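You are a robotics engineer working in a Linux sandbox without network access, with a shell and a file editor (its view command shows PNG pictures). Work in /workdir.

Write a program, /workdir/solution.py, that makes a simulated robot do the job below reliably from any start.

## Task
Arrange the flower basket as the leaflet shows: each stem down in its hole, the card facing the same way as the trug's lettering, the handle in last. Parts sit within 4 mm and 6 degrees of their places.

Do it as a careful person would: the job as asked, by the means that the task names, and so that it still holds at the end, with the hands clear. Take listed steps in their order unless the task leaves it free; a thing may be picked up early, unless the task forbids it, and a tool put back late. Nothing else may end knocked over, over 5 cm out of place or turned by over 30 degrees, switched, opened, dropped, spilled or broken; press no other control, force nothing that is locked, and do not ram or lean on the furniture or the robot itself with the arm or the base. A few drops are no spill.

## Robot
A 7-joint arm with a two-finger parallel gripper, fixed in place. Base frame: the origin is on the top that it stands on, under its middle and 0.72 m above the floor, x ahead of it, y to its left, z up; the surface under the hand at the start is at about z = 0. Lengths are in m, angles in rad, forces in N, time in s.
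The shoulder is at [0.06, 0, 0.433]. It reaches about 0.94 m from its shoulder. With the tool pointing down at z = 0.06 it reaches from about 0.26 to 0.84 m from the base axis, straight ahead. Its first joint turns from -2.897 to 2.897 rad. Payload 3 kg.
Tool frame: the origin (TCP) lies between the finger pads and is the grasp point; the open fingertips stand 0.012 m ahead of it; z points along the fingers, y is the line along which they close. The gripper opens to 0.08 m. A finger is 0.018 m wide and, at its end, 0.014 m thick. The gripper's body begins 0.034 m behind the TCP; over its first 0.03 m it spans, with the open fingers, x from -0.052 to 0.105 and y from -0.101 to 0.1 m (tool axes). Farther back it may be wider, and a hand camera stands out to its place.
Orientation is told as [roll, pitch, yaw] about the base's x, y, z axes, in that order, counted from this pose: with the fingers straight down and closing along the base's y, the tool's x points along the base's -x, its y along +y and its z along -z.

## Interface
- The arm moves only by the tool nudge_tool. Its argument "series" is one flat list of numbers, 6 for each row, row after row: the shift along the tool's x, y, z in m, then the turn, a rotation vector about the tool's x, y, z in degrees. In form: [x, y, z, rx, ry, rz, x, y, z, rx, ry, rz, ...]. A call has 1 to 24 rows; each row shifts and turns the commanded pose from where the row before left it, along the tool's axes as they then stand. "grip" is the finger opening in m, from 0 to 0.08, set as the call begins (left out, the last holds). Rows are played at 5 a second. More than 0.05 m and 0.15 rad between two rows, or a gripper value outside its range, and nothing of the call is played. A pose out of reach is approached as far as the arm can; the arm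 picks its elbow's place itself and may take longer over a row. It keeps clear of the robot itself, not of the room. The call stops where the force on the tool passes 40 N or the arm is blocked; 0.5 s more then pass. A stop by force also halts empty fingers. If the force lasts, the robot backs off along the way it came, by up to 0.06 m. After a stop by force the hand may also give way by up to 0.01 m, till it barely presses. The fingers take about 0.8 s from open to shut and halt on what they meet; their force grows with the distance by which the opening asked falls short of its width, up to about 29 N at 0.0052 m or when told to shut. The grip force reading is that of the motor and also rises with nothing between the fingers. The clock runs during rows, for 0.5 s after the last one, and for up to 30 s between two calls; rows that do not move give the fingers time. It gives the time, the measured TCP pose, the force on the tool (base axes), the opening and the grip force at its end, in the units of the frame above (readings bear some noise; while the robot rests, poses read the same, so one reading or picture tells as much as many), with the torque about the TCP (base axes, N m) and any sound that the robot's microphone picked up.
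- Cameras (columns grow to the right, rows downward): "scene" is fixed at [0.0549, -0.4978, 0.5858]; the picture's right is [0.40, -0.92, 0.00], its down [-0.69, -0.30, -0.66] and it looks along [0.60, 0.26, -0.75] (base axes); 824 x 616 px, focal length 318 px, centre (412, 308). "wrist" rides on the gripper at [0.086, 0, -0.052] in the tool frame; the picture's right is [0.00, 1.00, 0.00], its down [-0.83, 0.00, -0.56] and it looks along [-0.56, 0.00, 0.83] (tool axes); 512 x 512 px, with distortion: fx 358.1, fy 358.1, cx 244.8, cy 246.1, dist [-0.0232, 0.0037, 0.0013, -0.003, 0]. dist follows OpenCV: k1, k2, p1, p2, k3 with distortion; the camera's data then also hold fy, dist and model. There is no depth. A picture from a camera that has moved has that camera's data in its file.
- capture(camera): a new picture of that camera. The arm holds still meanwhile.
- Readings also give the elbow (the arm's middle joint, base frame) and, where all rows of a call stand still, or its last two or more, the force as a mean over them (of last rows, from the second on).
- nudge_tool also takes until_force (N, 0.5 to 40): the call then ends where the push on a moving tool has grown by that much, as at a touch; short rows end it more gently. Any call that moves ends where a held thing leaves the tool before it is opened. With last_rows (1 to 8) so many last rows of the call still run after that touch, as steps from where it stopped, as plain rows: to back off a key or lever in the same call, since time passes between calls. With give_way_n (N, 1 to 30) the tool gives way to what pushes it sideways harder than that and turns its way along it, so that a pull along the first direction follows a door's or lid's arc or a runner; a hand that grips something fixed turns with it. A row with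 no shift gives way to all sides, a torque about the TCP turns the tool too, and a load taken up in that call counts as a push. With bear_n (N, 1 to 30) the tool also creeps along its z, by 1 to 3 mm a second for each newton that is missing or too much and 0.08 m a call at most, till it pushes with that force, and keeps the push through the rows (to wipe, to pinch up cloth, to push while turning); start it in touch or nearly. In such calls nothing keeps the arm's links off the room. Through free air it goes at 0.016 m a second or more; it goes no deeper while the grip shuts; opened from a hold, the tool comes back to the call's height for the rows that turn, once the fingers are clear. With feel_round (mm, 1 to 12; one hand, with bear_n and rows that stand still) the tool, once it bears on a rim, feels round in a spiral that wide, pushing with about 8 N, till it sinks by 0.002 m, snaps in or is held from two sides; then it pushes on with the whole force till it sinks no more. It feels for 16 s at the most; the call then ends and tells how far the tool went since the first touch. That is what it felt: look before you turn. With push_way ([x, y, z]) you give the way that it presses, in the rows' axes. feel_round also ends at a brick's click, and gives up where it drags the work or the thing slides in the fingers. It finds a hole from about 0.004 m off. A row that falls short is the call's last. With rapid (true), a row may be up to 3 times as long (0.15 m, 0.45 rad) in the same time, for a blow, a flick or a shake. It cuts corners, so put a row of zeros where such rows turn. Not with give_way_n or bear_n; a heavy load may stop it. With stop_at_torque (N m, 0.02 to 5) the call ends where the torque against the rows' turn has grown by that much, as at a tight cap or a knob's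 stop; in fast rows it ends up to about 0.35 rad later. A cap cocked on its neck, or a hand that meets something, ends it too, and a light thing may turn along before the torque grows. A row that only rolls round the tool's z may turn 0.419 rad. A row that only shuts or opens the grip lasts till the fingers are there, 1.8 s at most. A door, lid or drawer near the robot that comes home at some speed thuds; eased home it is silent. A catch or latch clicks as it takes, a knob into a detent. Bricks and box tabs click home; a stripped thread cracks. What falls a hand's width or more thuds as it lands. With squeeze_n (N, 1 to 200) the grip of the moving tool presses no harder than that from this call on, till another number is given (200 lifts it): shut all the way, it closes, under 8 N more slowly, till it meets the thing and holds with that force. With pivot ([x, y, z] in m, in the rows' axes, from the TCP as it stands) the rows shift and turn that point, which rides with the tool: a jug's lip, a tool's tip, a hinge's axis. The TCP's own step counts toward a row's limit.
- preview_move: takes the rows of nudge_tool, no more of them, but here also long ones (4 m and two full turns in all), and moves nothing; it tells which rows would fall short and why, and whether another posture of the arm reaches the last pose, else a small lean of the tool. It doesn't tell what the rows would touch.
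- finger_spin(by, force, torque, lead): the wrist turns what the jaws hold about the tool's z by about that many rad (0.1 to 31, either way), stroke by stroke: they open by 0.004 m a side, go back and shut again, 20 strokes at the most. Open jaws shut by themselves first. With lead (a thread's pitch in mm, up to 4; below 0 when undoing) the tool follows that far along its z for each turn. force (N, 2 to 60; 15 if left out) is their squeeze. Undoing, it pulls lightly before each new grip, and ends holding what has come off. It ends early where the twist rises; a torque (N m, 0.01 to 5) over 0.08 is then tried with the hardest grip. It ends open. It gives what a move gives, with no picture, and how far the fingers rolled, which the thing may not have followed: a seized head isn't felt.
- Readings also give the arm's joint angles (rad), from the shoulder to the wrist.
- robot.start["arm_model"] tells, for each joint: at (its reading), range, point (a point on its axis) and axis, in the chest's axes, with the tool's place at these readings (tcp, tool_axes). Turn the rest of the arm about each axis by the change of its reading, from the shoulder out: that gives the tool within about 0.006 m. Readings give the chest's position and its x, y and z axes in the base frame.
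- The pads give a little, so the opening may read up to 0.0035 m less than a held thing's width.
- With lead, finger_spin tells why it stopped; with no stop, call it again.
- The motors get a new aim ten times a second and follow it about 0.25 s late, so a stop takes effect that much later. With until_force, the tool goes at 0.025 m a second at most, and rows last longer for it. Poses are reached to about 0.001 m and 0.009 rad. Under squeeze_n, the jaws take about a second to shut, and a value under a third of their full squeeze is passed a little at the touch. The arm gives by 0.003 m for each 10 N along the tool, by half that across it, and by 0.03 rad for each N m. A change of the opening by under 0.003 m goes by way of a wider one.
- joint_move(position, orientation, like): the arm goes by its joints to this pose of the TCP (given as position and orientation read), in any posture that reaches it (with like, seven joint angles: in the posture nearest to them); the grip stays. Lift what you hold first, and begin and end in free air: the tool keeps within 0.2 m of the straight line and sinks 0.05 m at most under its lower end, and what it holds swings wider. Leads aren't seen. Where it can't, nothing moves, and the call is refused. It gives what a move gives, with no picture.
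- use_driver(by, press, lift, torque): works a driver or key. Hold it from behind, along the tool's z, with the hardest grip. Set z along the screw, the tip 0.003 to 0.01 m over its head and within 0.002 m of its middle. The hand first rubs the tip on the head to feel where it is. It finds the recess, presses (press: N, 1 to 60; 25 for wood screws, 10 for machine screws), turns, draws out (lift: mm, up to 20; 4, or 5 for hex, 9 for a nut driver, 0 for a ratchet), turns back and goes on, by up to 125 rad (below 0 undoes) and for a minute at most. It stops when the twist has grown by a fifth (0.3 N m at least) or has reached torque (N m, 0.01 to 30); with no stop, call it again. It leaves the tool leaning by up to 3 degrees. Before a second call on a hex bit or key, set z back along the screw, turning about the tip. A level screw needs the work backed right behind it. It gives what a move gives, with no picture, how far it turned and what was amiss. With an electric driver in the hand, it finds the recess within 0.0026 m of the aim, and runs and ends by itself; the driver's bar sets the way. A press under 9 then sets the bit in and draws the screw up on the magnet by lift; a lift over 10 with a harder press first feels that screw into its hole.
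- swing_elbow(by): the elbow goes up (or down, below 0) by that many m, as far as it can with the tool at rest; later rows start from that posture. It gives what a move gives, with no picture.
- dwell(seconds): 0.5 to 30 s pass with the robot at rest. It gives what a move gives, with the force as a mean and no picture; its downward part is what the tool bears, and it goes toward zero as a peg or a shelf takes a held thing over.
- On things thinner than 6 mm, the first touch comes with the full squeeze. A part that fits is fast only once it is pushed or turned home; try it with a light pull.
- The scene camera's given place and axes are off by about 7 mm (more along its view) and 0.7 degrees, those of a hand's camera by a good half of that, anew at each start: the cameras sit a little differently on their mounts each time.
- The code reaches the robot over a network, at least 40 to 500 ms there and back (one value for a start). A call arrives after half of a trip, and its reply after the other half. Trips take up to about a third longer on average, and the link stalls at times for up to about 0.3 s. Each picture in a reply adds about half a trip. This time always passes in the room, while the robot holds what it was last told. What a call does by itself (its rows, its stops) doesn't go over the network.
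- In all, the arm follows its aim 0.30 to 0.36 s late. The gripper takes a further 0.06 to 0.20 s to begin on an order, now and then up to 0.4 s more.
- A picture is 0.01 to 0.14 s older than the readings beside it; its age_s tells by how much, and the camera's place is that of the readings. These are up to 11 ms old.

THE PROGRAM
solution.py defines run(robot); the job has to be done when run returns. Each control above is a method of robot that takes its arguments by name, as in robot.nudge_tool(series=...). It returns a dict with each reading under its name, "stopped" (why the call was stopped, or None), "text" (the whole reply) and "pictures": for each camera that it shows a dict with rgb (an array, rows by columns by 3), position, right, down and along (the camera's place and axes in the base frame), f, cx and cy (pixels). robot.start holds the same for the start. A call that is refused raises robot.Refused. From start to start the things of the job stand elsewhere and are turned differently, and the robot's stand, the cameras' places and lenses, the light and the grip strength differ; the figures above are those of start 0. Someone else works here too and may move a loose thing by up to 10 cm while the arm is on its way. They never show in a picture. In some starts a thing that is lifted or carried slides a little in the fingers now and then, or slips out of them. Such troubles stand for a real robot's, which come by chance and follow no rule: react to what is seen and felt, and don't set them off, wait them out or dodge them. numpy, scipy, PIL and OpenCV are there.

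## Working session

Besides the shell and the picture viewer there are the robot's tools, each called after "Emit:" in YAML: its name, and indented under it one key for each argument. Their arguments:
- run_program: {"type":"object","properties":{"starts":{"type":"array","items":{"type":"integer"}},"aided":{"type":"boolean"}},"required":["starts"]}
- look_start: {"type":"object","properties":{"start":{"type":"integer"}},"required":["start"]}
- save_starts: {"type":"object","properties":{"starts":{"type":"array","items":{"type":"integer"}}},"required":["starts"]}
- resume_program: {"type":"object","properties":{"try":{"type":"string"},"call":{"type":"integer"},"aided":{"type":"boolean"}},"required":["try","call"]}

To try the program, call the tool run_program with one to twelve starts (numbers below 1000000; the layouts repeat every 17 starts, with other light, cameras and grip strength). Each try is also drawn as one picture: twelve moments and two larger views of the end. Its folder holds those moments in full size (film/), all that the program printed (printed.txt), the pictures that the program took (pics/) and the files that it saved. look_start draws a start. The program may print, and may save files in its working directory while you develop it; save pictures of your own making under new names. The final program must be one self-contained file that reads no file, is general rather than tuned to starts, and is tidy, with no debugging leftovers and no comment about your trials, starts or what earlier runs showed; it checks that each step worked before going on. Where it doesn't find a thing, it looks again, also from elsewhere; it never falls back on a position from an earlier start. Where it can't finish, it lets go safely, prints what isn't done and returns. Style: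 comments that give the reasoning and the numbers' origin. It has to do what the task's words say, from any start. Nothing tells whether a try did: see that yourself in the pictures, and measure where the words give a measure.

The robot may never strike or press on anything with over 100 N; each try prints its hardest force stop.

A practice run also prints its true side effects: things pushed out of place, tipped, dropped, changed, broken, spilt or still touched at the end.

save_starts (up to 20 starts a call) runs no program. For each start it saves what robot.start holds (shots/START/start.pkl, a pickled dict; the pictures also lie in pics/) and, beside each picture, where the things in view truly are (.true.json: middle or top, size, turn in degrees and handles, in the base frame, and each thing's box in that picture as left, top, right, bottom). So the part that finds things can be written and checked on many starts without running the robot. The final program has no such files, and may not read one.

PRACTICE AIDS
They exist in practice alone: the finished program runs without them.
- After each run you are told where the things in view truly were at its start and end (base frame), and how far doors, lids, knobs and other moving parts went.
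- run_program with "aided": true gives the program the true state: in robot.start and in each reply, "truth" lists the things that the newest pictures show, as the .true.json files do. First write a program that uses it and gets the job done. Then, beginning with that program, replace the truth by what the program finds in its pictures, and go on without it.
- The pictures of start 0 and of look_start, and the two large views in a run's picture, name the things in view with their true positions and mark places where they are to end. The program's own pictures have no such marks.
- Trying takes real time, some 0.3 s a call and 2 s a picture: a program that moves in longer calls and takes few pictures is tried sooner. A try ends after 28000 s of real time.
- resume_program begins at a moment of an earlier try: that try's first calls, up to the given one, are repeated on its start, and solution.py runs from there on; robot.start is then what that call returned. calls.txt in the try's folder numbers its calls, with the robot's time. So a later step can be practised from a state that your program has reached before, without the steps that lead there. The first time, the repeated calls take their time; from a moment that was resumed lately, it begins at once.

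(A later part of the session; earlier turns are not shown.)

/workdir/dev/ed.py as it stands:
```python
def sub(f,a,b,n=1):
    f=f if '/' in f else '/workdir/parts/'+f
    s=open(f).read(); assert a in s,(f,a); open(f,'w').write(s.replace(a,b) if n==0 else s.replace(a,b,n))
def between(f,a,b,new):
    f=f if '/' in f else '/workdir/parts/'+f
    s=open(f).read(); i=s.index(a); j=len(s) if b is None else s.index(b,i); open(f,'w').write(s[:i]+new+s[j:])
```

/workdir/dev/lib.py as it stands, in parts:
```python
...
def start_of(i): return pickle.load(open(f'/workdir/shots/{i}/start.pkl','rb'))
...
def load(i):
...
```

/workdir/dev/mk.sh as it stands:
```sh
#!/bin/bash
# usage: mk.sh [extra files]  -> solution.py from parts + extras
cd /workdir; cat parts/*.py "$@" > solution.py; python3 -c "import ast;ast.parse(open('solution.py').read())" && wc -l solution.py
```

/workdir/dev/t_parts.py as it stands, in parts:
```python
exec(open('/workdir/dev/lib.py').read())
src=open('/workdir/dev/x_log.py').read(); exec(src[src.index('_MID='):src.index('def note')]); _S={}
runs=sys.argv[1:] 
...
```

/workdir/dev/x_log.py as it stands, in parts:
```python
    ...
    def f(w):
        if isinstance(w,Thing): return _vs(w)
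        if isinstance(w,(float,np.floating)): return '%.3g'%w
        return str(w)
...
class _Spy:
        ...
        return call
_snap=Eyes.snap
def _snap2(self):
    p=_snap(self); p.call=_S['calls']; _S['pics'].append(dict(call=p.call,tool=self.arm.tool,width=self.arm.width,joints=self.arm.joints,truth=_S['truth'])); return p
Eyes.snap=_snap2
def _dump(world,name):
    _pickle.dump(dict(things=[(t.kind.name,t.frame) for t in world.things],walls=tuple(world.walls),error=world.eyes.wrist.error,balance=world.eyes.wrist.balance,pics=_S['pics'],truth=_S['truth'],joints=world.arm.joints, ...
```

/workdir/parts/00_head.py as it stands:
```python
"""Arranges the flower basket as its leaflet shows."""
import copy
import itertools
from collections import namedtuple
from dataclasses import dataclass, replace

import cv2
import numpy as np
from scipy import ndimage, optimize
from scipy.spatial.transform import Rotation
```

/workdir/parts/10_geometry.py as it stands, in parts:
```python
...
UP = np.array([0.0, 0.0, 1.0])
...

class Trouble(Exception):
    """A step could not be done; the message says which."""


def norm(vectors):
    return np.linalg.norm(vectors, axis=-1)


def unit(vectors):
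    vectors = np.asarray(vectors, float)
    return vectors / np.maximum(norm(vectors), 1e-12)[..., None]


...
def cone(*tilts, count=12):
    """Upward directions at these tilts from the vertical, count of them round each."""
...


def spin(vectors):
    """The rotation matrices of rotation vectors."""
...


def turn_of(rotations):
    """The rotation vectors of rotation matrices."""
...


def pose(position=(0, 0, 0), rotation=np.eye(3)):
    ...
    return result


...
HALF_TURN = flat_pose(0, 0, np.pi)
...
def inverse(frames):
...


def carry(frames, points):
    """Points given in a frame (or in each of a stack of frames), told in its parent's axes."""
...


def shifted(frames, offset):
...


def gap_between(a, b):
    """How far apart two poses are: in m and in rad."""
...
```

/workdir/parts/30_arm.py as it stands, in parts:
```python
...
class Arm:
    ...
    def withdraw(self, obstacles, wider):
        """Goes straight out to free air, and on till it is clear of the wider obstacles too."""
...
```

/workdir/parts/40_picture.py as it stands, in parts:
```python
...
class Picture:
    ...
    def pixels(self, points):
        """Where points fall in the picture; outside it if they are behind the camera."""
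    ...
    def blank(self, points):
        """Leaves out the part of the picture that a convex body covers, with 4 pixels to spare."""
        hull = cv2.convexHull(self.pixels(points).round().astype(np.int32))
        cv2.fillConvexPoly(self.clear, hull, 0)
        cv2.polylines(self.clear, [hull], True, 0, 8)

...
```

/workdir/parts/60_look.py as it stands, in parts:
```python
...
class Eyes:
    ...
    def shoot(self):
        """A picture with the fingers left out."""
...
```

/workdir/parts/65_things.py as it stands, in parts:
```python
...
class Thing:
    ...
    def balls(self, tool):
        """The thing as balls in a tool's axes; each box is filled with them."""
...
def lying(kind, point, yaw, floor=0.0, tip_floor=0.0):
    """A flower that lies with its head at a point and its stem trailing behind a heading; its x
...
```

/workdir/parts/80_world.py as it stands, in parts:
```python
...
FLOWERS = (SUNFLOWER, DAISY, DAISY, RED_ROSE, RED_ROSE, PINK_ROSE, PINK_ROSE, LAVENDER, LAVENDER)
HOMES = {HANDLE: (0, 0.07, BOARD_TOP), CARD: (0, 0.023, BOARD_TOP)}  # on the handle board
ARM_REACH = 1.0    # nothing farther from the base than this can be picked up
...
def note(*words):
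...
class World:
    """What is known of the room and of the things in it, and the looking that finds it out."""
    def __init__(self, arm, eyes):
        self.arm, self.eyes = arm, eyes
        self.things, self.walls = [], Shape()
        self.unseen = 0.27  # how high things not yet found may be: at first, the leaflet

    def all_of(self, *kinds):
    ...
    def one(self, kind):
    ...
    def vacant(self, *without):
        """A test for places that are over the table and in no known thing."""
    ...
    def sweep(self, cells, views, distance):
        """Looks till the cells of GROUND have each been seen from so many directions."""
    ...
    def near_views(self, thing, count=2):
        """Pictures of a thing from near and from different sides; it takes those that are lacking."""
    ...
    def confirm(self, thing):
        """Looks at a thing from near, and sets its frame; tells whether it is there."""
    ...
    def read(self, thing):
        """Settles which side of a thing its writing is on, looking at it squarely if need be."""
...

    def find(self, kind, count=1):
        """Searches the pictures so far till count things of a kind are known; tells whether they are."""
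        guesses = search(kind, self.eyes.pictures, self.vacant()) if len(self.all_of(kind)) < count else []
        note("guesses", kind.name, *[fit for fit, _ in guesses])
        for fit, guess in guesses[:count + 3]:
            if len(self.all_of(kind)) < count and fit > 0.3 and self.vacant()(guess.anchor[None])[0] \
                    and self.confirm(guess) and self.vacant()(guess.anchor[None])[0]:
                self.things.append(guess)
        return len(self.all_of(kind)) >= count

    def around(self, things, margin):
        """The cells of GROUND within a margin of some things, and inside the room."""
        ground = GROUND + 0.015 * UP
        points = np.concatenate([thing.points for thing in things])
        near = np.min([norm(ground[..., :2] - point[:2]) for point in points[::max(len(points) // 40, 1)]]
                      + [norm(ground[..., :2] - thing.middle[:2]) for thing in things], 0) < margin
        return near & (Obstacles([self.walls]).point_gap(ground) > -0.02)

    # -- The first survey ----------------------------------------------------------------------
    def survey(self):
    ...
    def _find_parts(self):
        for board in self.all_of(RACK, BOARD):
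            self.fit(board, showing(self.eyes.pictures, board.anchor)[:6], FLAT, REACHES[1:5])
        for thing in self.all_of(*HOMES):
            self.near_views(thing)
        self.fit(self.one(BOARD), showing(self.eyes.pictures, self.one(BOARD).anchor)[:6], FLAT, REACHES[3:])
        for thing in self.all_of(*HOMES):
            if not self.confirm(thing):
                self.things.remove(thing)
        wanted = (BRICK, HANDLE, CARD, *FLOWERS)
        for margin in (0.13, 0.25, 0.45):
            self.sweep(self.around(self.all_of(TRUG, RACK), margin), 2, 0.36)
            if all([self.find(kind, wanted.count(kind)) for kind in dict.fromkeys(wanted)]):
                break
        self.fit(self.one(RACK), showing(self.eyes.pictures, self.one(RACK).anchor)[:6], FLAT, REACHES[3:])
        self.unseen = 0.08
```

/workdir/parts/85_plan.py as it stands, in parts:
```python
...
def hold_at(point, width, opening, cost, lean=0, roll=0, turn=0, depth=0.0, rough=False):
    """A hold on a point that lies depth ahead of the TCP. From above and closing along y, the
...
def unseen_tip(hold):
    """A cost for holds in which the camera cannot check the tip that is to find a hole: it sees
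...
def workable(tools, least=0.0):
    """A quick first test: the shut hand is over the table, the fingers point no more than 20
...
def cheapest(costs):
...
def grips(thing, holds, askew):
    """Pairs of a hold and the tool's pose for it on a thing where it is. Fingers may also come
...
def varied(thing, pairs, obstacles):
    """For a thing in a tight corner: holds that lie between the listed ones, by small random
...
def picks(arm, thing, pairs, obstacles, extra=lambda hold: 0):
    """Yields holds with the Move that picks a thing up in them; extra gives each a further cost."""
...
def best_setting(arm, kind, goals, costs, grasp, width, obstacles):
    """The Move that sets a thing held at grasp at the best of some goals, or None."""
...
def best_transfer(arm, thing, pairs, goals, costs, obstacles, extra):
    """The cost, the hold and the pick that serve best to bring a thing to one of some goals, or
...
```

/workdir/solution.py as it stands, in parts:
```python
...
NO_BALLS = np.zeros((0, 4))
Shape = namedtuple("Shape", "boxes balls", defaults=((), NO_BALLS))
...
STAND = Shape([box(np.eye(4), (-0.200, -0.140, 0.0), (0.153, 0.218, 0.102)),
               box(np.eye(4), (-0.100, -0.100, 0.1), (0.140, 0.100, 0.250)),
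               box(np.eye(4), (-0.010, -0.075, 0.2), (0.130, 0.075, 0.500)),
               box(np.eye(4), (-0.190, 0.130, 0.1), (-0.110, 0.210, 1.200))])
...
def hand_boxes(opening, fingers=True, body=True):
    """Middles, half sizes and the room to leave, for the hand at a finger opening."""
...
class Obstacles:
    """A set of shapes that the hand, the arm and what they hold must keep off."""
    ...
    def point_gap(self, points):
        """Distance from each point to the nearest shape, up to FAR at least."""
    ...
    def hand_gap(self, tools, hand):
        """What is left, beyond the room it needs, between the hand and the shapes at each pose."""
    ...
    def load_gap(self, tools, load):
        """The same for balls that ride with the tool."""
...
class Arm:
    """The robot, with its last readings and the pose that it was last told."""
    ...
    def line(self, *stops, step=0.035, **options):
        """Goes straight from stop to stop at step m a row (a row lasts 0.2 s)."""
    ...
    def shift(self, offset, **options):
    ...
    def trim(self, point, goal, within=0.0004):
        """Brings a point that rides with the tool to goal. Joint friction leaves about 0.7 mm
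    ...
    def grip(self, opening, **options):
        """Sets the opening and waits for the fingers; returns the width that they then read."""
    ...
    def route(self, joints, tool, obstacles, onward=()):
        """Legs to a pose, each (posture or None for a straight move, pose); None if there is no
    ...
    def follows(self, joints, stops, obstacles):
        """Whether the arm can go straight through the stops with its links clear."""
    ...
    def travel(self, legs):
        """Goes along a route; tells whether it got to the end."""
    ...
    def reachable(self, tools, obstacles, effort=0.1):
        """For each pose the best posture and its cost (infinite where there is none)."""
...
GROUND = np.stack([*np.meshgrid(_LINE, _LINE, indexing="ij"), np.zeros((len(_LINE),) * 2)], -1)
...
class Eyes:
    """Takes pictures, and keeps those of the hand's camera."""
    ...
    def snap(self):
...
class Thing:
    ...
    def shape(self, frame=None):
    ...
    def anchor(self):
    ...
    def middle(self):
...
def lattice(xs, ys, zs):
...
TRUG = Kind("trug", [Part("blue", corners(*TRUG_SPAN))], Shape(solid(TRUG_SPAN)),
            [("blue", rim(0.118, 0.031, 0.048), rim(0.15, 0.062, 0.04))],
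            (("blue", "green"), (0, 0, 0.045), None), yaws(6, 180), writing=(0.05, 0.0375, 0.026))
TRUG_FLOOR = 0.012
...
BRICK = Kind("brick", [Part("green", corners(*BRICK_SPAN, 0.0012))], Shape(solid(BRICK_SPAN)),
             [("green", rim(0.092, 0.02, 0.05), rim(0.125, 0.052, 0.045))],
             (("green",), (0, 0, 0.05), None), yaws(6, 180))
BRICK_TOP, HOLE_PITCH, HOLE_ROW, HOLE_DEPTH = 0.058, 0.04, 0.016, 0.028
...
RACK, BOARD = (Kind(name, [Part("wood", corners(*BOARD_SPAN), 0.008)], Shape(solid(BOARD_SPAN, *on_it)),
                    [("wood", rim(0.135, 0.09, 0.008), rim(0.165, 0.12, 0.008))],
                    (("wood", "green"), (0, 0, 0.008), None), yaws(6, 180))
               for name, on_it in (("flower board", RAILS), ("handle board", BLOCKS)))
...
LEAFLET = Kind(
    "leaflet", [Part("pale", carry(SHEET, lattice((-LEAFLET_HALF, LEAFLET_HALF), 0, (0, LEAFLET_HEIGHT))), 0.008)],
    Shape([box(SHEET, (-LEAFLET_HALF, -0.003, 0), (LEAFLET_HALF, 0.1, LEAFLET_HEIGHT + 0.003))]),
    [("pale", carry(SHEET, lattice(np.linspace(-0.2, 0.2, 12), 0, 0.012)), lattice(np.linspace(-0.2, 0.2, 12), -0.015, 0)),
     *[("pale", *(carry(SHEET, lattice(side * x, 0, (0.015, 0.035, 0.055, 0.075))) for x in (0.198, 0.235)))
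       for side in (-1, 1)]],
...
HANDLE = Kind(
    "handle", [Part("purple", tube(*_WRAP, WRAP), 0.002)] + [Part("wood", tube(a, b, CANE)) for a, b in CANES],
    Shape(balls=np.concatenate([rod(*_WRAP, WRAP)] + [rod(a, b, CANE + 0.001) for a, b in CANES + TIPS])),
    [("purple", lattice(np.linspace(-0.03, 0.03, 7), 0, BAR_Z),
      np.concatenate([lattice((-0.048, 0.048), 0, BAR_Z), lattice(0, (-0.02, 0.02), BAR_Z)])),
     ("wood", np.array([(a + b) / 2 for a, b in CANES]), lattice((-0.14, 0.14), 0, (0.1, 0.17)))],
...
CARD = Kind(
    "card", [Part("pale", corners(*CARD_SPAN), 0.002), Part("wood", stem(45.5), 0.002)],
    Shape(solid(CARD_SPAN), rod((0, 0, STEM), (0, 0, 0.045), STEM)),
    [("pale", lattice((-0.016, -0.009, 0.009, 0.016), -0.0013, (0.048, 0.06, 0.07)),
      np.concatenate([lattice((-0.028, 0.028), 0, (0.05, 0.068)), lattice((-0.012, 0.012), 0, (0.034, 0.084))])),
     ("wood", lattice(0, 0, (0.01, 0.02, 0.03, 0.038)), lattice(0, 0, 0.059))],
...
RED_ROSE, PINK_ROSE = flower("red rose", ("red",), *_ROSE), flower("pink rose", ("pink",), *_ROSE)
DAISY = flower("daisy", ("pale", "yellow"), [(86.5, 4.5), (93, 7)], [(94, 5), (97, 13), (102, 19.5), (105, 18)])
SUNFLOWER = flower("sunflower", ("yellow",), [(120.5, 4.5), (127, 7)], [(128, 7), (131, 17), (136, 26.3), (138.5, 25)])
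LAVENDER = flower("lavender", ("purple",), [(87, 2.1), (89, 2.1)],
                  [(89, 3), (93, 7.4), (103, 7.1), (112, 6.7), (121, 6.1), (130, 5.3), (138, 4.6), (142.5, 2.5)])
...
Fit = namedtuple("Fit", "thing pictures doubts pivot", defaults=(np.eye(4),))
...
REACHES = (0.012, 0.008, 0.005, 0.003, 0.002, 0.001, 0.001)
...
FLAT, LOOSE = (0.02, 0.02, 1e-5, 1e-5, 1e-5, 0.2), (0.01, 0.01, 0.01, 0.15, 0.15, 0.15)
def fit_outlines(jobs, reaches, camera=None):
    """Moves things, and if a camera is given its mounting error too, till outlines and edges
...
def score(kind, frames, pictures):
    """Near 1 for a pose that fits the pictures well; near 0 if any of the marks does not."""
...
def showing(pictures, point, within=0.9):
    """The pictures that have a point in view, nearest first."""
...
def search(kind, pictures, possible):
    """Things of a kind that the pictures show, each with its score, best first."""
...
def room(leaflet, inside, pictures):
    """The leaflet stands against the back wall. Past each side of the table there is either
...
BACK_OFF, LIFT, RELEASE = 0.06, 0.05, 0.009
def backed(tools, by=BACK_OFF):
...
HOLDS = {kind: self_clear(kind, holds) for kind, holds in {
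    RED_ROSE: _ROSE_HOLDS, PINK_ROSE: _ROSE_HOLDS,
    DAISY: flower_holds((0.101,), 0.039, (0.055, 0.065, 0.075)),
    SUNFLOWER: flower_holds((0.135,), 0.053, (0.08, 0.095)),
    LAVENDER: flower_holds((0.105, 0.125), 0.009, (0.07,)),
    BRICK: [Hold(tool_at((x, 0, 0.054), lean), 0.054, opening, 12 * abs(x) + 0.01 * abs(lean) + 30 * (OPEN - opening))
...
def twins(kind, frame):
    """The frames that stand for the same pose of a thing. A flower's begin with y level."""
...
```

```bash
cd /workdir; python3 - <<'EOF'
exec(open('/workdir/dev/ed.py').read())
sub('40_picture.py','''        hull = cv2.convexHull(self.pixels(points).round().astype(np.int32))
''','''        along = self.frame[:3, 2]
        ahead = points + np.maximum(0.01 - (points - self.eye) @ along, 0)[:, None] * along
        hull = cv2.convexHull(self.pixels(ahead).round().astype(np.int32))
''')
sub('10_geometry.py','''class Trouble(Exception):
    """A step could not be done; the message says which."""
''','''class Trouble(Exception):
    """The job cannot go on; the message says why."""


class Mishap(Exception):
    """A step went wrong but may be tried again, after a fresh look at some places."""

    def __init__(self, message, *places):
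        super().__init__(message)
        self.places = places
''')
sub('80_world.py','''        wanted = (BRICK, HANDLE, CARD, *FLOWERS)
        for margin in (0.13, 0.25, 0.45):
            self.sweep(self.around(self.all_of(TRUG, RACK), margin), 2, 0.36)
            if all([self.find(kind, wanted.count(kind)) for kind in dict.fromkeys(wanted)]):
                break
        self.fit(self.one(RACK), showing(self.eyes.pictures, self.one(RACK).anchor)[:6], FLAT, REACHES[3:])
        self.unseen = 0.08
''','''        self._find_missing(np.concatenate([thing.points for thing in self.all_of(TRUG, RACK)]), (0.13, 0.25, 0.45))
        self.fit(self.one(RACK), showing(self.eyes.pictures, self.one(RACK).anchor)[:6], FLAT, REACHES[3:])

    def _find_missing(self, points, margins):
        """Searches ever farther round some points till all the basket's parts are known."""
        for margin in margins:
            if not self.missing():
                break
            self.sweep(self.around(points, margin), 2, 0.36)
            for kind in dict.fromkeys(self.missing()):
                self.find(kind)
        self.unseen = 0.08

    # -- Keeping track -------------------------------------------------------------------------

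    def riders(self, base):
        """The things that stand or lie on another."""
        half, back = base.kind.shape.boxes[0][1], inverse(base.frame)
        places = [(thing, carry(back, thing.frame[:3, 3])) for thing in self.things]
        return [thing for thing, at in places if at[2] > 0.005 and (np.abs(at[:2]) < half[:2]).all()]

    def move(self, thing, frame):
        change = frame @ inverse(thing.frame)
        for each in [thing] + (self.riders(thing) if thing.kind in CARRIERS else []):
            each.frame = change @ each.frame

    def stays(self, thing, pictures):
        """Whether some pictures show a thing at its place, or too little to say otherwise. Its
        frame takes up a small change."""
        seen = Thing(thing.kind, thing.frame)
        if thing.kind in CARRIERS:
            doubts, pivot = (0.001, 0.001, 1e-5, 1e-5, 1e-5, 0.015), np.eye(4)
        elif thing.upright:  # in a hole it can only lean and turn
            doubts, pivot = (0.0005, 0.0005, 0.0005, 0.02, 0.02, 0.05), np.eye(4)
            if thing.kind in FLOWERS and thing.frame[2, 3] > TRUG_FLOOR:
                seen.kind = HEADS[thing.kind]
        else:
            doubts = (0.002, 0.002, 0.0005, 0.01, 0.01, 0.04)
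            pivot = inverse(thing.frame) @ pose(thing.anchor)
        boxes = Obstacles(Shape(other.shape().boxes) for other in self.things if other is not thing)
        match, = fit_outlines([Fit(seen, pictures, doubts, pivot, boxes)], REACHES[2:])
        change = norm(carry(seen.frame @ inverse(thing.frame), thing.points) - thing.points).max()
        note("stays", thing, seen, len(pictures), *match, change, score(seen.kind, seen.frame, pictures))
        if match.found > 0.4 and change < 0.008:
            self.move(thing, seen.frame)
            return True
        return match.in_view < 0.15

    def follow(self, thing):
        """Finds a trug or a board that has been pushed, and takes along what is on it."""
        clear = Obstacles([STAND])
        found = search(thing.kind, self.eyes.pictures,
                       lambda at: (norm(at - thing.anchor) < 0.16) & (clear.point_gap(at) > 0))
        for fit, guess in found[:1]:
            if guess.frame[:3, 0] @ thing.frame[:3, 0] < 0:
                guess.frame = guess.frame @ HALF_TURN
            self.move(thing, guess.frame)
            guess.frame = thing.frame
            fit_outlines([Fit(guess, showing(self.eyes.pictures, guess.anchor)[:5], FLAT)], REACHES)
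            note("follow", thing, guess, fit)
            self.move(thing, guess.frame)

    def review(self, place):
        """Looks afresh round a place where something was amiss, and finds what has moved or fallen."""
        self.eyes.pictures.clear()
        self.unseen = 0.22  # the handle's height
        self.sweep(self.around(place[None], 0.16), 2, 0.38)
        for thing in sorted(self.things, key=lambda each: CARRIERS.index(each.kind) if each.kind in CARRIERS else 9):
            views = showing(self.eyes.pictures, thing.anchor, 0.55)[:4]
            if thing.kind is not LEAFLET and norm((thing.middle - place)[:2]) < 0.25 and len(views) > 1 \\
                    and not self.stays(thing, views):
                if thing.kind in PARTS:
                    self.things.remove(thing)
                else:
                    self.follow(thing)
        self.unseen = 0.22 if HANDLE in self.missing() else 0.16
        self._find_missing(place[None], (0.16, 0.3, 0.5, 0.9))
''')
sub('80_world.py','''    def find(self, kind, count=1):
        """Searches the pictures so far till count things of a kind are known; tells whether they are."""
        guesses = search(kind, self.eyes.pictures, self.vacant()) if len(self.all_of(kind)) < count else []
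        note("guesses", kind.name, *[fit for fit, _ in guesses])
        for fit, guess in guesses[:count + 3]:
            if len(self.all_of(kind)) < count and fit > 0.3 and self.vacant()(guess.anchor[None])[0] \\
                    and self.confirm(guess) and self.vacant()(guess.anchor[None])[0]:
                self.things.append(guess)
        return len(self.all_of(kind)) >= count

    def around(self, things, margin):
        """The cells of GROUND within a margin of some things, and inside the room."""
        ground = GROUND + 0.015 * UP
        points = np.concatenate([thing.points for thing in things])
        near = np.min([norm(ground[..., :2] - point[:2]) for point in points[::max(len(points) // 40, 1)]]
                      + [norm(ground[..., :2] - thing.middle[:2]) for thing in things], 0) < margin
        return near & (Obstacles([self.walls]).point_gap(ground) > -0.02)
''','''    def missing(self):
        """The kinds of the basket's parts whose places are not known, one for each part."""
        known = Counter(thing.kind for thing in self.things + [self.held] if thing)
        return list((Counter(PARTS) - known).elements())

    def find(self, kind):
        """Searches the pictures so far for the missing things of a kind."""
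        guesses = search(kind, self.eyes.pictures, self.vacant())
        note("guesses", kind.name, *[fit for fit, _ in guesses])
        for fit, guess in guesses[:5]:
            if kind in self.missing() and fit > 0.3 and self.vacant()(guess.anchor[None])[0] \\
                    and self.confirm(guess) and self.vacant()(guess.anchor[None])[0]:
                self.things.append(guess)

    def around(self, points, margin):
        """The cells of GROUND within a margin of some points, and inside the room."""
        ground = GROUND + 0.015 * UP
        near = np.min([norm(ground[..., :2] - point[:2]) for point in points], 0) < margin
        return near & (Obstacles([self.walls]).point_gap(ground) > -0.02)
''')
sub('80_world.py','''        self._find_missing(np.concatenate([thing.points for thing in self.all_of(TRUG, RACK)]), (0.13, 0.25, 0.45))
''','''        middles = [points for thing in self.all_of(TRUG, RACK) for points in (thing.points, thing.middle)]
        self._find_missing(np.vstack(middles), (0.13, 0.25, 0.45))
''')
sub('80_world.py','''HOMES = {''','''PARTS = (BRICK, HANDLE, CARD, *FLOWERS)
CARRIERS = (TRUG, RACK, BOARD, BRICK)
# A green stem does not show against the green brick, so a flower in it is told by its head.
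HEADS = {kind: replace(kind, parts=[kind.parts[1]._replace(trust=0.5)], marks=kind.marks[:1]) for kind in FLOWERS}
HOMES = {''')
sub('80_world.py','''        self.things, self.walls = [], Shape()
''','''        self.things, self.walls = [], Shape()
        self.held = None    # the thing in the hand, which is not among the others
''')
sub('00_head.py','from collections import namedtuple','from collections import Counter, namedtuple')
EOF
cat > parts/90_hand.py <<'EOF'


# ---------------------------------------------------------------------------------------------
# The hand: picking up, measuring in the fingers, setting in and laying down.
# ---------------------------------------------------------------------------------------------

TOUCH = 4  # N: well over the force reading's noise of 1 N, and harmless to foam and wire


class Hand:
    """Handles one thing at a time, and raises a Mishap where a step is not as it should be."""

    def __init__(self, arm, eyes, world):
        self.arm, self.eyes, self.world = arm, eyes, world
        self.hold = self.grasp = None  # grasp: the tool's pose in the held thing's frame

    def _carry(self, thing, grasp):
        self.world.held, self.grasp = thing, grasp
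        own = inverse(grasp) if thing else None
        self.arm.load = Thing(thing.kind, own).balls(np.eye(4)) if thing else NO_BALLS
        self.eyes.held = [carry(own, part.points) for part in thing.kind.parts] if thing else []

    def _here(self):
        return self.arm.tool[:3, 3]

    def _keep(self):
        """Makes sure that the held thing is still between the fingers."""
        if self.world.held and self.arm.width < max(self.hold.width - 0.008, 0.2 * self.hold.width):
            name = self.world.held.kind.name
            self._carry(None, None)
            raise Mishap(f"the {name} slipped out", self._here())

    def _go(self, joints, stops):
        """Goes to the first of some stops, in a posture from which the arm can follow the rest."""
        for _ in range(3):
            legs = self.arm.route(joints, stops[0], self.world.obstacles(), stops[1:])
            arrived = legs is not None and self.arm.travel(legs)
            self._keep()
            if arrived:
                return
            self.arm.withdraw(self.world.obstacles(), self.world.obstacles(floor=0.2))
        raise Mishap("the arm found no way")

    # -- Picking up ----------------------------------------------------------------------------

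    def pick(self, thing, hold, move):
        arm, world, name = self.arm, self.world, thing.kind.name
        arm.withdraw(world.obstacles(), Obstacles([]))
        arm.grip(hold.opening)
        self._go(move.joints, move.stops)
        planned = thing.frame
        if not world.stays(thing, [self.eyes.snap()]):
            raise Mishap(f"the {name} is no longer where it was", thing.anchor)
        before, at, after = thing.frame @ inverse(planned) @ np.array(move.stops)
        self.eyes.pictures.clear()
        arm.line(before, shifted(at, 0.25 * (before - at)[:3, 3]), step=0.005, until_force=TOUCH)
        if not arm.stopped:
            arm.trim(shifted(at, 0.25 * (before - at)[:3, 3]), np.zeros(3))
            arm.line(shifted(arm.aim, 0.25 * (at - before)[:3, 3]), step=0.0025, until_force=TOUCH)
        off = inverse(at) @ arm.tool
        note("reached", thing, np.round(1000 * off[:3, 3], 1), arm.force)
        # The pads give by up to 3.5 mm, and a drum that is taken off its middle reads less still.
        if norm(off[:3, 3]) > 0.004 or not max(hold.width - 0.007, 0.2 * hold.width) < arm.grip(0) < hold.width + 0.003:
            note("no grip", arm.width)
            arm.grip(hold.opening)
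            arm.line(before, step=0.01)
            raise Mishap(f"the fingers did not get the {name}", thing.anchor)
        note("gripped", arm.width, hold.width)
        world.things.remove(thing)
        self.hold = hold
        self._carry(thing, hold.tool @ pose(off[:3, 3] * (1, 0, 1)))  # the fingers centre it
        free = arm.line(shifted(arm.aim, (after - at)[:3, 3]), step=0.004, until_force=3 * TOUCH)
        self._keep()
        if not free:
            self.let_go(arm.tool @ inverse(self.grasp))
            raise Mishap(f"the {name} did not come free", thing.anchor)
        arm.withdraw(world.obstacles(), Obstacles([]))
        self._keep()
        self.gauge(thing.anchor)

    def gauge(self, *places):
        """Measures how the held thing sits. The pads leave it free to slide in their plane and to
        turn about the line between them; if it is not where it was, those ways are searched."""
        arm, kind, picture = self.arm, self.world.held.kind, self.eyes.shoot()
        frame = arm.tool @ inverse(self.grasp)
        pivot = pose(self.hold.point, self.grasp[:3, :3])

        def fitted(start, doubts):
            thing = Thing(kind, start)
            match, = fit_outlines([Fit(thing, [picture], doubts, pivot)], REACHES[2:])
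            return match.found + 0.5 * score(kind, thing.frame, [picture]), match, thing.frame

        best = fitted(frame, (0.0015, 0.0005, 0.0015, 0.04, 0.04, 0.04))
        if best[1].found < 0.7:
            slides = lattice(np.linspace(-0.012, 0.012, 7), 0, np.linspace(-0.012, 0.012, 7))
            turns = np.linspace(-0.8, 0.8, 65)
            trials = pose(slides[:, None], spin(turns[:, None] * (0, 1, 0))).reshape(-1, 4, 4)
            frames = frame @ pivot @ trials @ inverse(pivot)
            unlikely = (8 * norm(slides)[:, None] + 0.1 * np.abs(turns)).ravel()
            other = fitted(frames[(score(kind, frames, [picture]) - unlikely).argmax()], (0.003, 0.0005, 0.003, 0.04, 0.08, 0.04))
            note("gauge other", best[0], other[0])
            best = other if other[0] > best[0] + 0.15 else best
        fit, match, measured = best
        change = inverse(frame @ pivot) @ measured @ pivot
        note("gauge", Thing(kind, measured), fit, *match, np.round(1000 * change[:3, 3], 1), np.round(np.degrees(turn_of(change[:3, :3])), 1), arm.width)
        if match.found > 0.25:
            self._carry(self.world.held, inverse(measured) @ arm.tool)
        elif self.hold.width < 0.005 and score(kind, frame, [picture]) < 0.1 and match.in_view > 0.5:
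            self._carry(None, None)
            raise Mishap(f"the {kind.name} is not in the fingers", self._here(), *places)

    # -- Setting down --------------------------------------------------------------------------

    def let_go(self, frame):
        """Opens the fingers just enough, and draws them back; the thing is then taken to be at frame."""
        arm, thing = self.arm, self.world.held
        arm.grip(self.hold.width + RELEASE)
        self._carry(None, None)
        arm.line(backed(arm.aim, 0.04), step=0.008, until_force=2 * TOUCH)
        thing.frame = frame
        self.world.things.append(thing)
        self.eyes.pictures.clear()

    def _plan(self, goals, costs):
        move = best_setting(self.arm, self.world.held.kind, goals, costs, self.grasp, self.hold.width,
                            self.world.obstacles())
        if move is None:
            raise Mishap(f"there is no room to set the {self.world.held.kind.name} down as it is held")
        return move

    def _show(self, move):
        """Gauges the held thing close to where it is to go, but with bare table behind it."""
        arm, hover, kind = self.arm, move.stops[0], self.world.held.kind
        obstacles, screens = self.world.obstacles(), self.world.screens()
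        offsets = np.concatenate([length * cone(0, 0.6, 1.1, count=8) for length in (0.04, 0.08, 0.13)])
        tools = shifted(hover, offsets)
        gaps = np.minimum(obstacles.hand_gap(tools, hand_boxes(arm.width)), obstacles.load_gap(tools, arm.load))
        costs = np.where(gaps > 0.008, 4 * norm(offsets) + 20 * np.maximum(0.03 - gaps, 0), np.inf)
        probes = kind.marks[-1][1]
        for index in np.flatnonzero(np.isfinite(costs)):
            points, eye = carry(tools[index] @ inverse(self.grasp), probes), carry(tools[index], self.eyes.mount[:3, 3])
            behind = points + np.geomspace(0.01, 0.5, 30)[:, None, None] * unit(points - eye)
            costs[index] += 2 * (screens.point_gap(behind).min(0) < 0.005).mean()
        for index in cheapest(costs)[:8]:
            joints = arm.follows(move.joints, [hover, tools[index]], obstacles)
            if joints is not None:
                self._go(joints, [tools[index], *move.stops])
                break
        self.gauge()

    def set_in(self, basket, slot):
        """Brings the held thing over its place in the basket, feels it in, and lets go."""
        arm, world = self.arm, self.world
        move = self._plan(*basket.goals(slot))
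        for _ in range(3):
            self._show(move)
            move = self._plan(*basket.goals(slot))
            self._go(move.joints, move.stops)
            own = inverse(basket.goal(slot)) @ move.stops[1] @ inverse(self.grasp)
            self.eyes.pictures.clear()
            if not basket.stays([self.eyes.snap()]):
                world.review(basket.goal(slot)[:3, 3])
                move = self._plan(*basket.goals(slot))
            elif self._feel_in(slot, basket.goal(slot) @ own, own[2, 3]):
                return self.let_go(basket.goal(slot) @ shifted(own, -own[2, 3] * UP))
        raise Mishap(f"the {slot.kind.name} did not go into its place", basket.goal(slot)[:3, 3])

    def _feel_in(self, slot, goal, short):
        """Lowers the held thing to a goal that is short of home; tells whether it went in. Where
        it lands on the rim, it is lifted and tried a little to each side."""
        arm, tip, rim_height = self.arm, inverse(self.grasp)[:3, 3], slot.depth - short
        along, side = unit(arm.tool[:3, 0] * (1, 1, 0) - arm.tool[:3, 2] * (1, 1, 0) * np.sign(arm.tool[2, 0] + 1e-9)), None
        side = np.cross(UP, along)
        for x, y in ((0, 0), (1, 0), (-1, 0), (0, 1), (0, -1), (2, 0), (-2, 0)):
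            tool = shifted(goal @ self.grasp, slot.play * (x * along + y * side))
            above = shifted(tool, (rim_height + 0.004) * UP)
            if arm.line(above, step=0.005, until_force=TOUCH):
                arm.trim(above, tip)
                note("above", Thing(slot.kind, arm.tool @ inverse(self.grasp)))
                for down, step in ((0.012, 0.001), (rim_height - 0.008, 0.002)):
                    if not arm.line(shifted(arm.aim, -down * UP), step=step, until_force=slot.push):
                        break
            self._keep()
            left = carry(arm.tool, tip)[2] - goal[2, 3]
            note("felt", Thing(slot.kind, arm.tool @ inverse(self.grasp)), x, y, "left", left, "of", rim_height, arm.force)
            # The chamfers end 4 mm down, and the height in the fingers is good to about 3 mm.
            if left < rim_height - 0.009 and (slot.kind in STEMS or left < 0.008):
                return True
            arm.shift((rim_height + 0.005 - min(left, rim_height)) * UP, step=0.005)
        arm.shift(0.02 * UP, step=0.01)
        return False

    def put_down(self, goals, costs):
        """Sets the held thing on the table at the best of some goals, and finds how it came to rest."""
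        arm, world, thing = self.arm, self.world, self.world.held
        move = self._plan(goals, costs)
        self._go(move.joints, move.stops)
        self.gauge()
        goal = move.stops[1] @ inverse(self.grasp)
        arm.line(shifted(move.stops[1], 0.008 * UP), step=0.005, until_force=TOUCH)
        if not arm.stopped:
            arm.line(move.stops[1], step=0.001, until_force=TOUCH)
        self._keep()
        self.let_go(goal)
        if not world.confirm(thing):
            world.things.remove(thing)
            raise Mishap(f"the {thing.kind.name} is not where it was put", goal[:3, 3])
EOF
cat > parts/82_basket.py <<'EOF'


# ---------------------------------------------------------------------------------------------
# The basket: the leaflet's steps, and whether they are done.
# ---------------------------------------------------------------------------------------------

# A part's place in the trug's frame; how deep it sits there; how far apart to try when it lands
# on the rim, which is about what the chamfer catches; and the push (N) that tells a landing.
Slot = namedtuple("Slot", "name kind place depth play push")
STEMS = (CARD, *FLOWERS)


def hole(kind, column, row):
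    name = f"{kind.name} in hole {column + 3} of the {'back' if row > 0 else 'front'} row"
    place = (column * HOLE_PITCH, row * HOLE_ROW, TRUG_FLOOR + BRICK_TOP - HOLE_DEPTH)
    return Slot(name, kind, place, HOLE_DEPTH, 0.004, 4)


# The leaflet: the brick; red, pink, card, pink, red in front; lavender, daisy, sunflower, daisy,
# lavender behind; the handle. Within a row, what is lower or more hemmed in goes first.
STEPS = (Slot("brick in the trug", BRICK, (0, 0, TRUG_FLOOR), 0.038, 0.002, 5),
         hole(CARD, 0, -1), hole(PINK_ROSE, -1, -1), hole(PINK_ROSE, 1, -1),
         hole(RED_ROSE, -2, -1), hole(RED_ROSE, 2, -1),
         hole(DAISY, -1, 1), hole(DAISY, 1, 1), hole(SUNFLOWER, 0, 1),
         hole(LAVENDER, -2, 1), hole(LAVENDER, 2, 1),
         Slot("handle in the trug", HANDLE, (0, 0, 0.022), 0.028, 0.0025, 6))


class Basket:
    def __init__(self, world):
        self.world = world

    def goal(self, slot):
        """A part's frame when it is home. The brick has some play, so its holes go by itself."""
        trug = self.world.one(TRUG).frame
        brick = self.filling(STEPS[0]) if slot.kind in STEMS else None
        if not brick:
            return trug @ pose(slot.place)
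        frame = brick.frame if brick.frame[:3, 0] @ trug[:3, 0] > 0 else brick.frame @ HALF_TURN
        return pose(carry(frame, slot.place - TRUG_FLOOR * UP), trug[:3, :3])

    def goals(self, slot):
        """Frames at which the fingers may let go of a part, and their costs. A stem that is 10 mm
        into its hole drops home by itself, which leaves the hand more room; the card could turn."""
        frames = twins(slot.kind, self.goal(slot))
        shorts = {0: 0, 0.007: 0.15, 0.014: 0.4} if slot.kind in FLOWERS else {0: 0}
        return (np.concatenate([shifted(frames, short * UP) for short in shorts]),
                np.repeat(list(shorts.values()), len(frames)))

    def filling(self, slot):
        """The thing that is home in a slot, by the task's 4 mm and 6 degrees, or None."""
        goal = self.goal(slot)
        for thing in self.world.all_of(slot.kind):
            if slot.kind in FLOWERS:
                turn = np.arccos(min(thing.frame[2, 2], 1))
            else:
                turn = gap_between(thing.frame, twins(slot.kind, goal))[1].min()
            if norm((thing.frame - goal)[:3, 3]) < 0.004 and turn < np.radians(5):
                return thing
        return None

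    def undone(self):
        return [slot for slot in STEPS if not self.filling(slot)]

    def loose(self, *kinds):
        home = [self.filling(slot) for slot in STEPS]
        return [thing for thing in self.world.all_of(*kinds) if thing not in home]

    def to_come(self, before=None):
        """The shapes of the parts that are still to be set in, up to a slot."""
        return [Thing(slot.kind, self.goal(slot)).shape()
                for slot in itertools.takewhile(lambda slot: slot is not before, self.undone())]

    def stays(self, pictures):
        """Whether the trug and its brick are where they were; small changes are taken up."""
        world = self.world
        return all(world.stays(thing, pictures) for thing in (world.one(TRUG), self.filling(STEPS[0])) if thing)

    def inspect(self, *things):
        """Looks at parts that should be home from two sides, and measures where they are."""
        world, place = self.world, self.world.one(TRUG).anchor
        for thing in things:
            world.near_views(thing)
        if not self.stays(showing(world.eyes.pictures, place)[:4]):
            raise Mishap("the trug has moved", place)
        for thing in things:
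            views = world.near_views(thing)
            if thing.kind is not BRICK and not (views and world.stays(thing, views)):
                world.things.remove(thing)
                raise Mishap(f"the {thing.kind.name} is not in its place", place)
EOF
cat > parts/95_job.py <<'EOF'


# ---------------------------------------------------------------------------------------------
# The job: which part goes next, and what has to be moved first.
# ---------------------------------------------------------------------------------------------

EASY = 2.2  # a transfer that costs more is so awkward that laying the flower down anew is safer
TRIES = 7   # for each of the leaflet's places


class Job:
    def __init__(self, robot):
        self.arm = Arm(robot)
        self.eyes = Eyes(robot, self.arm)
        self.world = World(self.arm, self.eyes)
        self.basket, self.hand = Basket(self.world), Hand(self.arm, self.eyes, self.world)
        self.laid = Counter()  # how often each flower has been laid down anew

    # -- Choosing ------------------------------------------------------------------------------

    def transfer(self, thing, slot, vary=False):
        """The cost, the hold and the pick that bring a thing straight to a slot, or None."""
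        obstacles, is_flower = self.world.obstacles(thing), thing.kind in FLOWERS
        pairs = grips(thing, [hold for hold in HOLDS[thing.kind] if not hold.rough], not is_flower)
        if vary and pairs:
            pairs = varied(thing, pairs, obstacles)
        return pairs and best_transfer(self.arm, thing, pairs, *self.basket.goals(slot), obstacles,
                                       lambda hold: unseen_tip(hold) * (thing.kind in STEMS))

    def any_pick(self, thing, obstacles):
        """A hold and a pick, however rough, that get a thing off its place, or None."""
        pairs = grips(thing, HOLDS[thing.kind], True)
        return pairs and (next(picks(self.arm, thing, pairs, obstacles), None)
                          or next(picks(self.arm, thing, varied(thing, pairs, obstacles), obstacles), None))

    def resting_places(self, kind, avoid=()):
        """Frames in which a flower can be laid on free table and be taken again with a good hold,
        and their costs. Only the table between the base and the things is sure to be there."""
        world, axes = self.world, self.world.one(LEAFLET).frame
        known = carry(inverse(axes), np.vstack([np.zeros(3)] + [thing.points for thing in world.things]))
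        spots = carry(axes, lattice(*(np.arange(known[:, i].min() + 0.03, known[:, i].max() - 0.03, 0.025)
                                      for i in (0, 1)), 0))
        obstacles = Obstacles(world.obstacles().shapes + self.basket.to_come())
        around = Obstacles([shape for shape in obstacles.shapes[:1] + obstacles.shapes[2:]])
        spots = spots[(around.point_gap(spots + 0.01 * UP) > 0.035) & (np.abs(norm(spots) - 0.55) < 0.27)]
        frames = np.concatenate([shifted(lying(kind, np.zeros(3), yaw), spots) for yaw in np.arange(12) * np.pi / 6])
        free = around.load_gap(frames, Thing(kind, np.eye(4)).balls(np.eye(4))[::3])
        costs = np.where(free > 0.015, 15 * (0.06 - free), np.inf)
        for place in avoid:
            costs += 10 * np.maximum(0.3 - norm((frames[:, :3, 3] - place)[:, :2]), 0)
        frames, costs = frames[cheapest(costs)], costs[cheapest(costs)]
        # The usual holds: on the head, leaning by 45 degrees with the camera high or low.
        ease = np.zeros(len(frames))
        for side, turn in ((1, np.eye(4)), (-1, HALF_TURN)):
            hold = hold_at(np.mean(kind.drum[:2]) * UP, 0, 2 * kind.drum[2] + 0.016, 0, 45 * side)
            tools = frames @ turn @ hold.tool
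            tools = tools if tools[0, 2, 2] < 0 else frames @ turn @ HALF_TURN @ hold.tool
            gaps = np.minimum(*(around.hand_gap(backed(tools, by), hand_boxes(hold.opening)) for by in (0, BACK_OFF)))
            own = cheapest(np.where((gaps > 0.008) & workable(tools, -1), costs, np.inf))[:160]
            ease[own] += np.exp(-self.arm.reachable(tools[own], obstacles, effort=0)[1] - 20 * np.maximum(0.03 - gaps[own], 0))
        costs = np.where(ease > 0, costs - np.log(ease + 1e-9), np.inf)
        best = cheapest(costs)[:60]
        return (np.concatenate([twins(kind, shifted(frame, 0.001 * UP)) for frame in frames[best]] + [np.zeros((0, 4, 4))]),
                np.repeat(costs[best], 24))

    # -- Doing ---------------------------------------------------------------------------------

    def lay_anew(self, thing, avoid=(), depth=0):
        """Moves a flower to free table, and before it one that is in its way; tells whether it could."""
        world = self.world
        found = self.any_pick(thing, world.obstacles(thing))
        if found:
            note("LAY ANEW", thing, nm(found[0]), found[1].cost)
            self.hand.pick(thing, *found)
            self.laid[thing] += 1
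            self.hand.put_down(*self.resting_places(thing.kind, avoid))
            return True
        return depth < 2 and self.make_way(thing, avoid, depth)

    def make_way(self, thing, avoid=(), depth=0):
        """Moves the nearest flower without which a thing can be picked up; tells whether it could."""
        near = sorted((other for other in self.basket.loose(*FLOWERS)
                       if other is not thing and norm(other.middle - thing.middle) < 0.3),
                      key=lambda other: norm(other.middle - thing.middle))
        for group in [[other] for other in near[:4]] + [near]:
            if group and self.any_pick(thing, self.world.obstacles(thing, *group)):
                return any(self.lay_anew(other, (*avoid, thing.middle), depth + 1) for other in group)
        return False

    def save_hemmed_in(self):
        """Moves the flowers that the growing basket would put out of reach."""
        world, basket = self.world, self.basket
        for thing in basket.loose(*FLOWERS):
            if not self.laid[thing] and Obstacles([world.one(TRUG).shape()]).point_gap(thing.points).min() < 0.2:
                last = [slot for slot in STEPS if slot.kind is thing.kind][-1]
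                now = world.obstacles(thing)
                if not self.any_pick(thing, Obstacles(now.shapes + basket.to_come(last))) and self.any_pick(thing, now):
                    self.lay_anew(thing)

    def advance(self, slot):
        """Fills a slot, or does one thing that brings that nearer."""
        world, loose = self.world, self.basket.loose(slot.kind)
        if not loose:
            raise Mishap(f"no {slot.kind.name} was found", world.one(TRUG).anchor)
        for vary in (False, True):
            plans = [(*plan, thing) for thing in loose for plan in [self.transfer(thing, slot, vary)] if plan]
            cost, hold, pick, thing = min(plans, key=lambda plan: plan[0], default=(np.inf, None, None, None))
            note("PLAN", slot.name, cost, thing, hold and nm(hold))
            if cost > EASY and slot.kind in FLOWERS and not (thing and self.laid[thing]) \
                    and any(self.lay_anew(each) for each in sorted(loose, key=self.laid.__getitem__)):
                return
            if plans:
                self.hand.pick(thing, hold, pick)
                self.hand.set_in(self.basket, slot)
                return self.basket.inspect(thing)
        if not any(self.make_way(thing) for thing in loose):
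            raise Mishap(f"the {slot.kind.name} is out of the hand's reach", loose[0].anchor)

    def empty_hand(self):
        thing = self.world.held
        if thing:
            self.hand.put_down(*self.resting_places(thing.kind))

    def build(self):
        tries, checked = Counter(), []
        self.save_hemmed_in()
        while True:
            undone = self.basket.undone()
            slot = undone[0] if undone else None
            tries[slot] += 1
            if tries[slot] > TRIES:
                raise Trouble("a step failed too often")
            try:
                self.empty_hand()
                # The whole basket is checked before the handle closes it, and again at the end.
                if len(undone) < 2 and checked != [undone]:
                    self.basket.inspect(*[self.basket.filling(each) for each in STEPS if each not in undone])
                    checked = [undone]
                elif slot:
                    checked = []
                    self.advance(slot)
                else:
                    return
            except Mishap as mishap:
                print(f"Trying again: {mishap}.")
                note("MISHAP", mishap)
                for place in mishap.places:
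                    self.world.review(place)
EOF
cat > dev/x_run.py <<'EOF'

def nm(h):
    H=h.tool; lean=np.degrees(np.arccos(np.clip(-H[2,2],-1,1)))*(1 if H[2,0]<1e-6 else -1)
    return ('rim' if abs(H[2,1])>0.95 else '%d'%round(lean))+'/w%.0f/z%.0f/o%.0f%s'%(1000*h.width,1000*h.point[2],1000*h.opening,'R'*h.rough)
def _key(start): return '%.4f %.4f %.3f'%(start['position'][0],start['position'][1],start['pictures']['wrist']['f'])
def run(robot):
    robot=_Spy(robot); job=Job(robot); world=job.world
    try:
        C=_pickle.loads(_CACHE).get(_key(robot.start)) if '_CACHE' in globals() else None
        if C:
            K={k.name:k for k in (*PARTS,TRUG,RACK,BOARD,LEAFLET)}
            world.things=[Thing(K[n],np.array(f)) for n,f in C['things']]; world.walls=Shape([(np.array(a),np.array(b)) for a,b in C['walls']]); world.unseen=0.08
            job.eyes.wrist.error=np.array(C['error']); job.eyes.wrist.balance=np.array(C['balance'])
        else:
            world.survey(); _dump(world,'world.pkl')
        for t in world.things: note('START',t)
        job.build()
        job.arm.withdraw(world.obstacles(),world.obstacles(floor=0.25))
    except Exception as e: note(_tb.format_exc()); print('EXC',repr(e)[:100])
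    for t in world.things: note('FINAL',t)
    note('cpu',_time.process_time())
    print('undone',len(job.basket.undone()),'cpu %.0f'%_time.process_time(),'calls',_S['calls'])
    _dump(world,'end.pkl')
EOF
cat > dev/mkcache.py <<'EOF'
exec(open('/workdir/dev/t_map.py').read())
C={}
def key(start): return '%.4f %.4f %.3f'%(start['position'][0],start['position'][1],start['pictures']['wrist']['f'])
for d in sorted(glob.glob('/workdir/runs/*/world.pkl')):
    run=d.split('/')[-2]; k=int(run.split('start')[1])
    if not os.path.exists(f'/workdir/shots/{k}/start.pkl'): continue
    W=pickle.load(open(d,'rb')); th=W['things']
    if os.path.exists(f'/workdir/tmp/{run}.things'): th=pickle.load(open(f'/workdir/tmp/{run}.things','rb'))
    if len(th)<16: continue
    C[key(start_of(k))]=dict(things=[(n,f.tolist()) for n,f in th],walls=[(a.tolist(),b.tolist()) for a,b in W['walls'][0]],error=W['error'].tolist(),balance=W['balance'].tolist(),k=k)
print(sorted(c['k'] for c in C.values()))
open('/workdir/dev/x_cache.py','w').write('\n_CACHE=%r\n'%pickle.dumps(C))
EOF
python3 - <<'EOF'
exec(open('/workdir/dev/ed.py').read())
sub('/workdir/dev/x_log.py','_snap=Eyes.snap','_snap=Eyes.shoot')
sub('/workdir/dev/x_log.py','Eyes.snap=_snap2','Eyes.shoot=_snap2')
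sub('/workdir/dev/x_log.py',"truth=_S['truth'])); return p","truth=_S['truth'],held=self.held)); return p")
EOF
export OMP_NUM_THREADS=1; python3 dev/mkcache.py; dev/mk.sh dev/x_log.py dev/x_cache.py dev/x_run.py; python3 -m pyflakes solution.py 2>/dev/null | head
```

```text
[0, 1, 2, 3, 4, 5, 6, 7, 8, 9, 10, 11, 12, 13, 16]
2509 solution.py
```

```bash
cd /workdir; python3 - <<'EOF'
exec(open('/workdir/dev/ed.py').read())
between('90_hand.py','        along, side = unit(arm.tool','        for x, y in ((0, 0)','''        along = unit(np.cross(arm.tool[:3, 1], UP))  # the way that it can slide, and shows least
        side = np.cross(UP, along)
''')
EOF
dev/mk.sh dev/x_log.py dev/x_cache.py dev/x_run.py
```

```text
2509 solution.py
```

Emit:
run_program:
  starts: [0,4]
  aided: true

```text
start 0: the program ran to its end; ended at 452 s after 230 calls; force stops 0; side effects: none; picture: runs/012_start0/film.png
truly, at the start (base frame, m): blue wooden trug middle [0.238, -0.425, 0.025], turned 6.0 degrees; green foam brick middle [0.205, -0.728, 0.037], turned -72.0 degrees; red chenille rose middle [0.465, -0.087, 0.01], turned -11.0 degrees; red chenille rose middle [0.356, -0.046, 0.023], turned 171.0 degrees; pink chenille rose middle [0.152, -0.256, 0.009], turned -171.0 degrees; pink chenille rose middle [0.431, -0.47, 0.015], turned -39.0 degrees; white chenille daisy middle [0.218, -0.119, 0.02], turned -5.0 degrees; white chenille daisy middle [0.415, -0.268, 0.012], turned -25.0 degrees; chenille lavender sprig middle [0.383, -0.094, 0.081], turned -90.0 degrees; chenille lavender sprig middle [0.382, -0.195, 0.081], turned -90.0 degrees; chenille sunflower middle [0.401, 0.038, 0.015], turned -99.0 degrees; greeting card pick middle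 [0.279, -0.703, 0.045], turned -72.0 degrees; cane handle middle [0.324, -0.688, 0.109], turned -72.0 degrees; basket leaflet middle [0.568, -0.34, 0.133], turned -90.0 degrees
truly, at the end (base frame, m): blue wooden trug middle [0.238, -0.425, 0.025], turned 6.0 degrees; green foam brick middle [0.238, -0.425, 0.041], turned 6.0 degrees; red chenille rose middle [0.356, -0.046, 0.023], turned 171.0 degrees; pink chenille rose middle [0.152, -0.257, 0.009], turned -170.0 degrees; pink chenille rose middle [0.431, -0.47, 0.015], turned -39.0 degrees; white chenille daisy middle [0.218, -0.119, 0.02], turned -5.0 degrees; white chenille daisy middle [0.415, -0.268, 0.012], turned -25.0 degrees; chenille lavender sprig middle [0.383, -0.094, 0.081], turned -90.0 degrees; greeting card pick middle [0.24, -0.443, 0.079], turned 7.0 degrees; cane handle middle [0.324, -0.689, 0.109], turned -72.0 degrees; flower board middle [0.308, -0.145, 0.017], turned -90.0 degrees; basket leaflet middle [0.568, -0.34, 0.133], turned -90.0 degrees
Trying again: the fingers did not get the pink rose.
Trying again: the fingers did not get the pink rose.
Trying again: the fingers did not get the pink rose.
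Trying again: the fingers did not get the pink rose.
Trying again: the fingers did not get the pink rose.
Trying again: the fingers did not get the pink rose.
Trying again: the fingers did not get the pink rose.
EXC Trouble('a step failed too often')
undone 10 cpu 84 calls 230

start 4: the program ran to its end; ended at 534 s after 142 calls; force stops 0; side effects: none; picture: runs/012_start4/film.png
truly, at the start (base frame, m): blue wooden trug middle [0.554, -0.09, 0.025], turned -54.0 degrees; green foam brick middle [0.703, -0.426, 0.037], turned -29.0 degrees; red chenille rose middle [0.308, -0.069, 0.015], turned -68.0 degrees; red chenille rose middle [0.47, 0.124, 0.015], turned 155.0 degrees; pink chenille rose middle [0.222, -0.002, 0.01], turned 55.0 degrees; pink chenille rose middle [0.538, 0.081, 0.015], turned -144.0 degrees; white chenille daisy middle [0.327, 0.086, 0.02], turned -125.0 degrees; white chenille daisy middle [0.376, 0.254, 0.012], turned -172.0 degrees; chenille lavender sprig middle [0.337, 0.204, 0.081], turned -45.0 degrees; chenille lavender sprig middle [0.408, 0.132, 0.081], turned -45.0 degrees; chenille sunflower middle [0.372, -0.167, 0.015], turned 102.0 degrees; greeting card pick middle [0.74, -0.357, 0.045], turned -29.0 degrees; cane handle middle [0.763, -0.316, 0.109], turned -29.0 degrees; basket leaflet middle [0.642, 0.161, 0.133], turned -45.0 degrees; flower board middle [0.32, 0.115, 0.017], turned -45.0 degrees
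truly, at the end (base frame, m): blue wooden trug middle [0.554, -0.089, 0.025], turned -54.0 degrees; green foam brick middle [0.554, -0.089, 0.041], turned -54.0 degrees; red chenille rose middle [0.308, -0.069, 0.015], turned -68.0 degrees; red chenille rose middle [0.47, 0.124, 0.015], turned 155.0 degrees; pink chenille rose middle [0.167, -0.096, 0.015], turned 156.0 degrees; pink chenille rose middle [0.538, 0.081, 0.015], turned -144.0 degrees; white chenille daisy middle [0.327, 0.086, 0.02], turned -125.0 degrees; white chenille daisy middle [0.376, 0.254, 0.012], turned -172.0 degrees; chenille lavender sprig middle [0.337, 0.204, 0.081], turned -45.0 degrees; chenille lavender sprig middle [0.408, 0.132, 0.081], turned -45.0 degrees; chenille sunflower middle [0.372, -0.167, 0.015], turned 102.0 degrees; greeting card pick middle [0.54, -0.1, 0.079], turned -54.0 degrees; cane handle middle [0.763, -0.316, 0.109], turned -29.0 degrees; folded lilac baby t-shirt middle [-0.1, 0.266, 0.03], turned -44.0 degrees; folded lilac baby t-shirt middle [-0.101, 0.271, 0.01], turned -46.0 degrees; blue tray middle [0.083, 0.451, 0.018], turned -45.0 degrees
Trying again: the fingers did not get the pink rose.
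Trying again: the fingers did not get the pink rose.
Trying again: the pink rose is no longer where it was.
Trying again: the pink rose is no longer where it was.
Trying again: the pink rose is no longer where it was.
Trying again: the pink rose is no longer where it was.
Trying again: the pink rose is no longer where it was.
EXC Trouble('a step failed too often')
undone 10 cpu 314 calls 142
```

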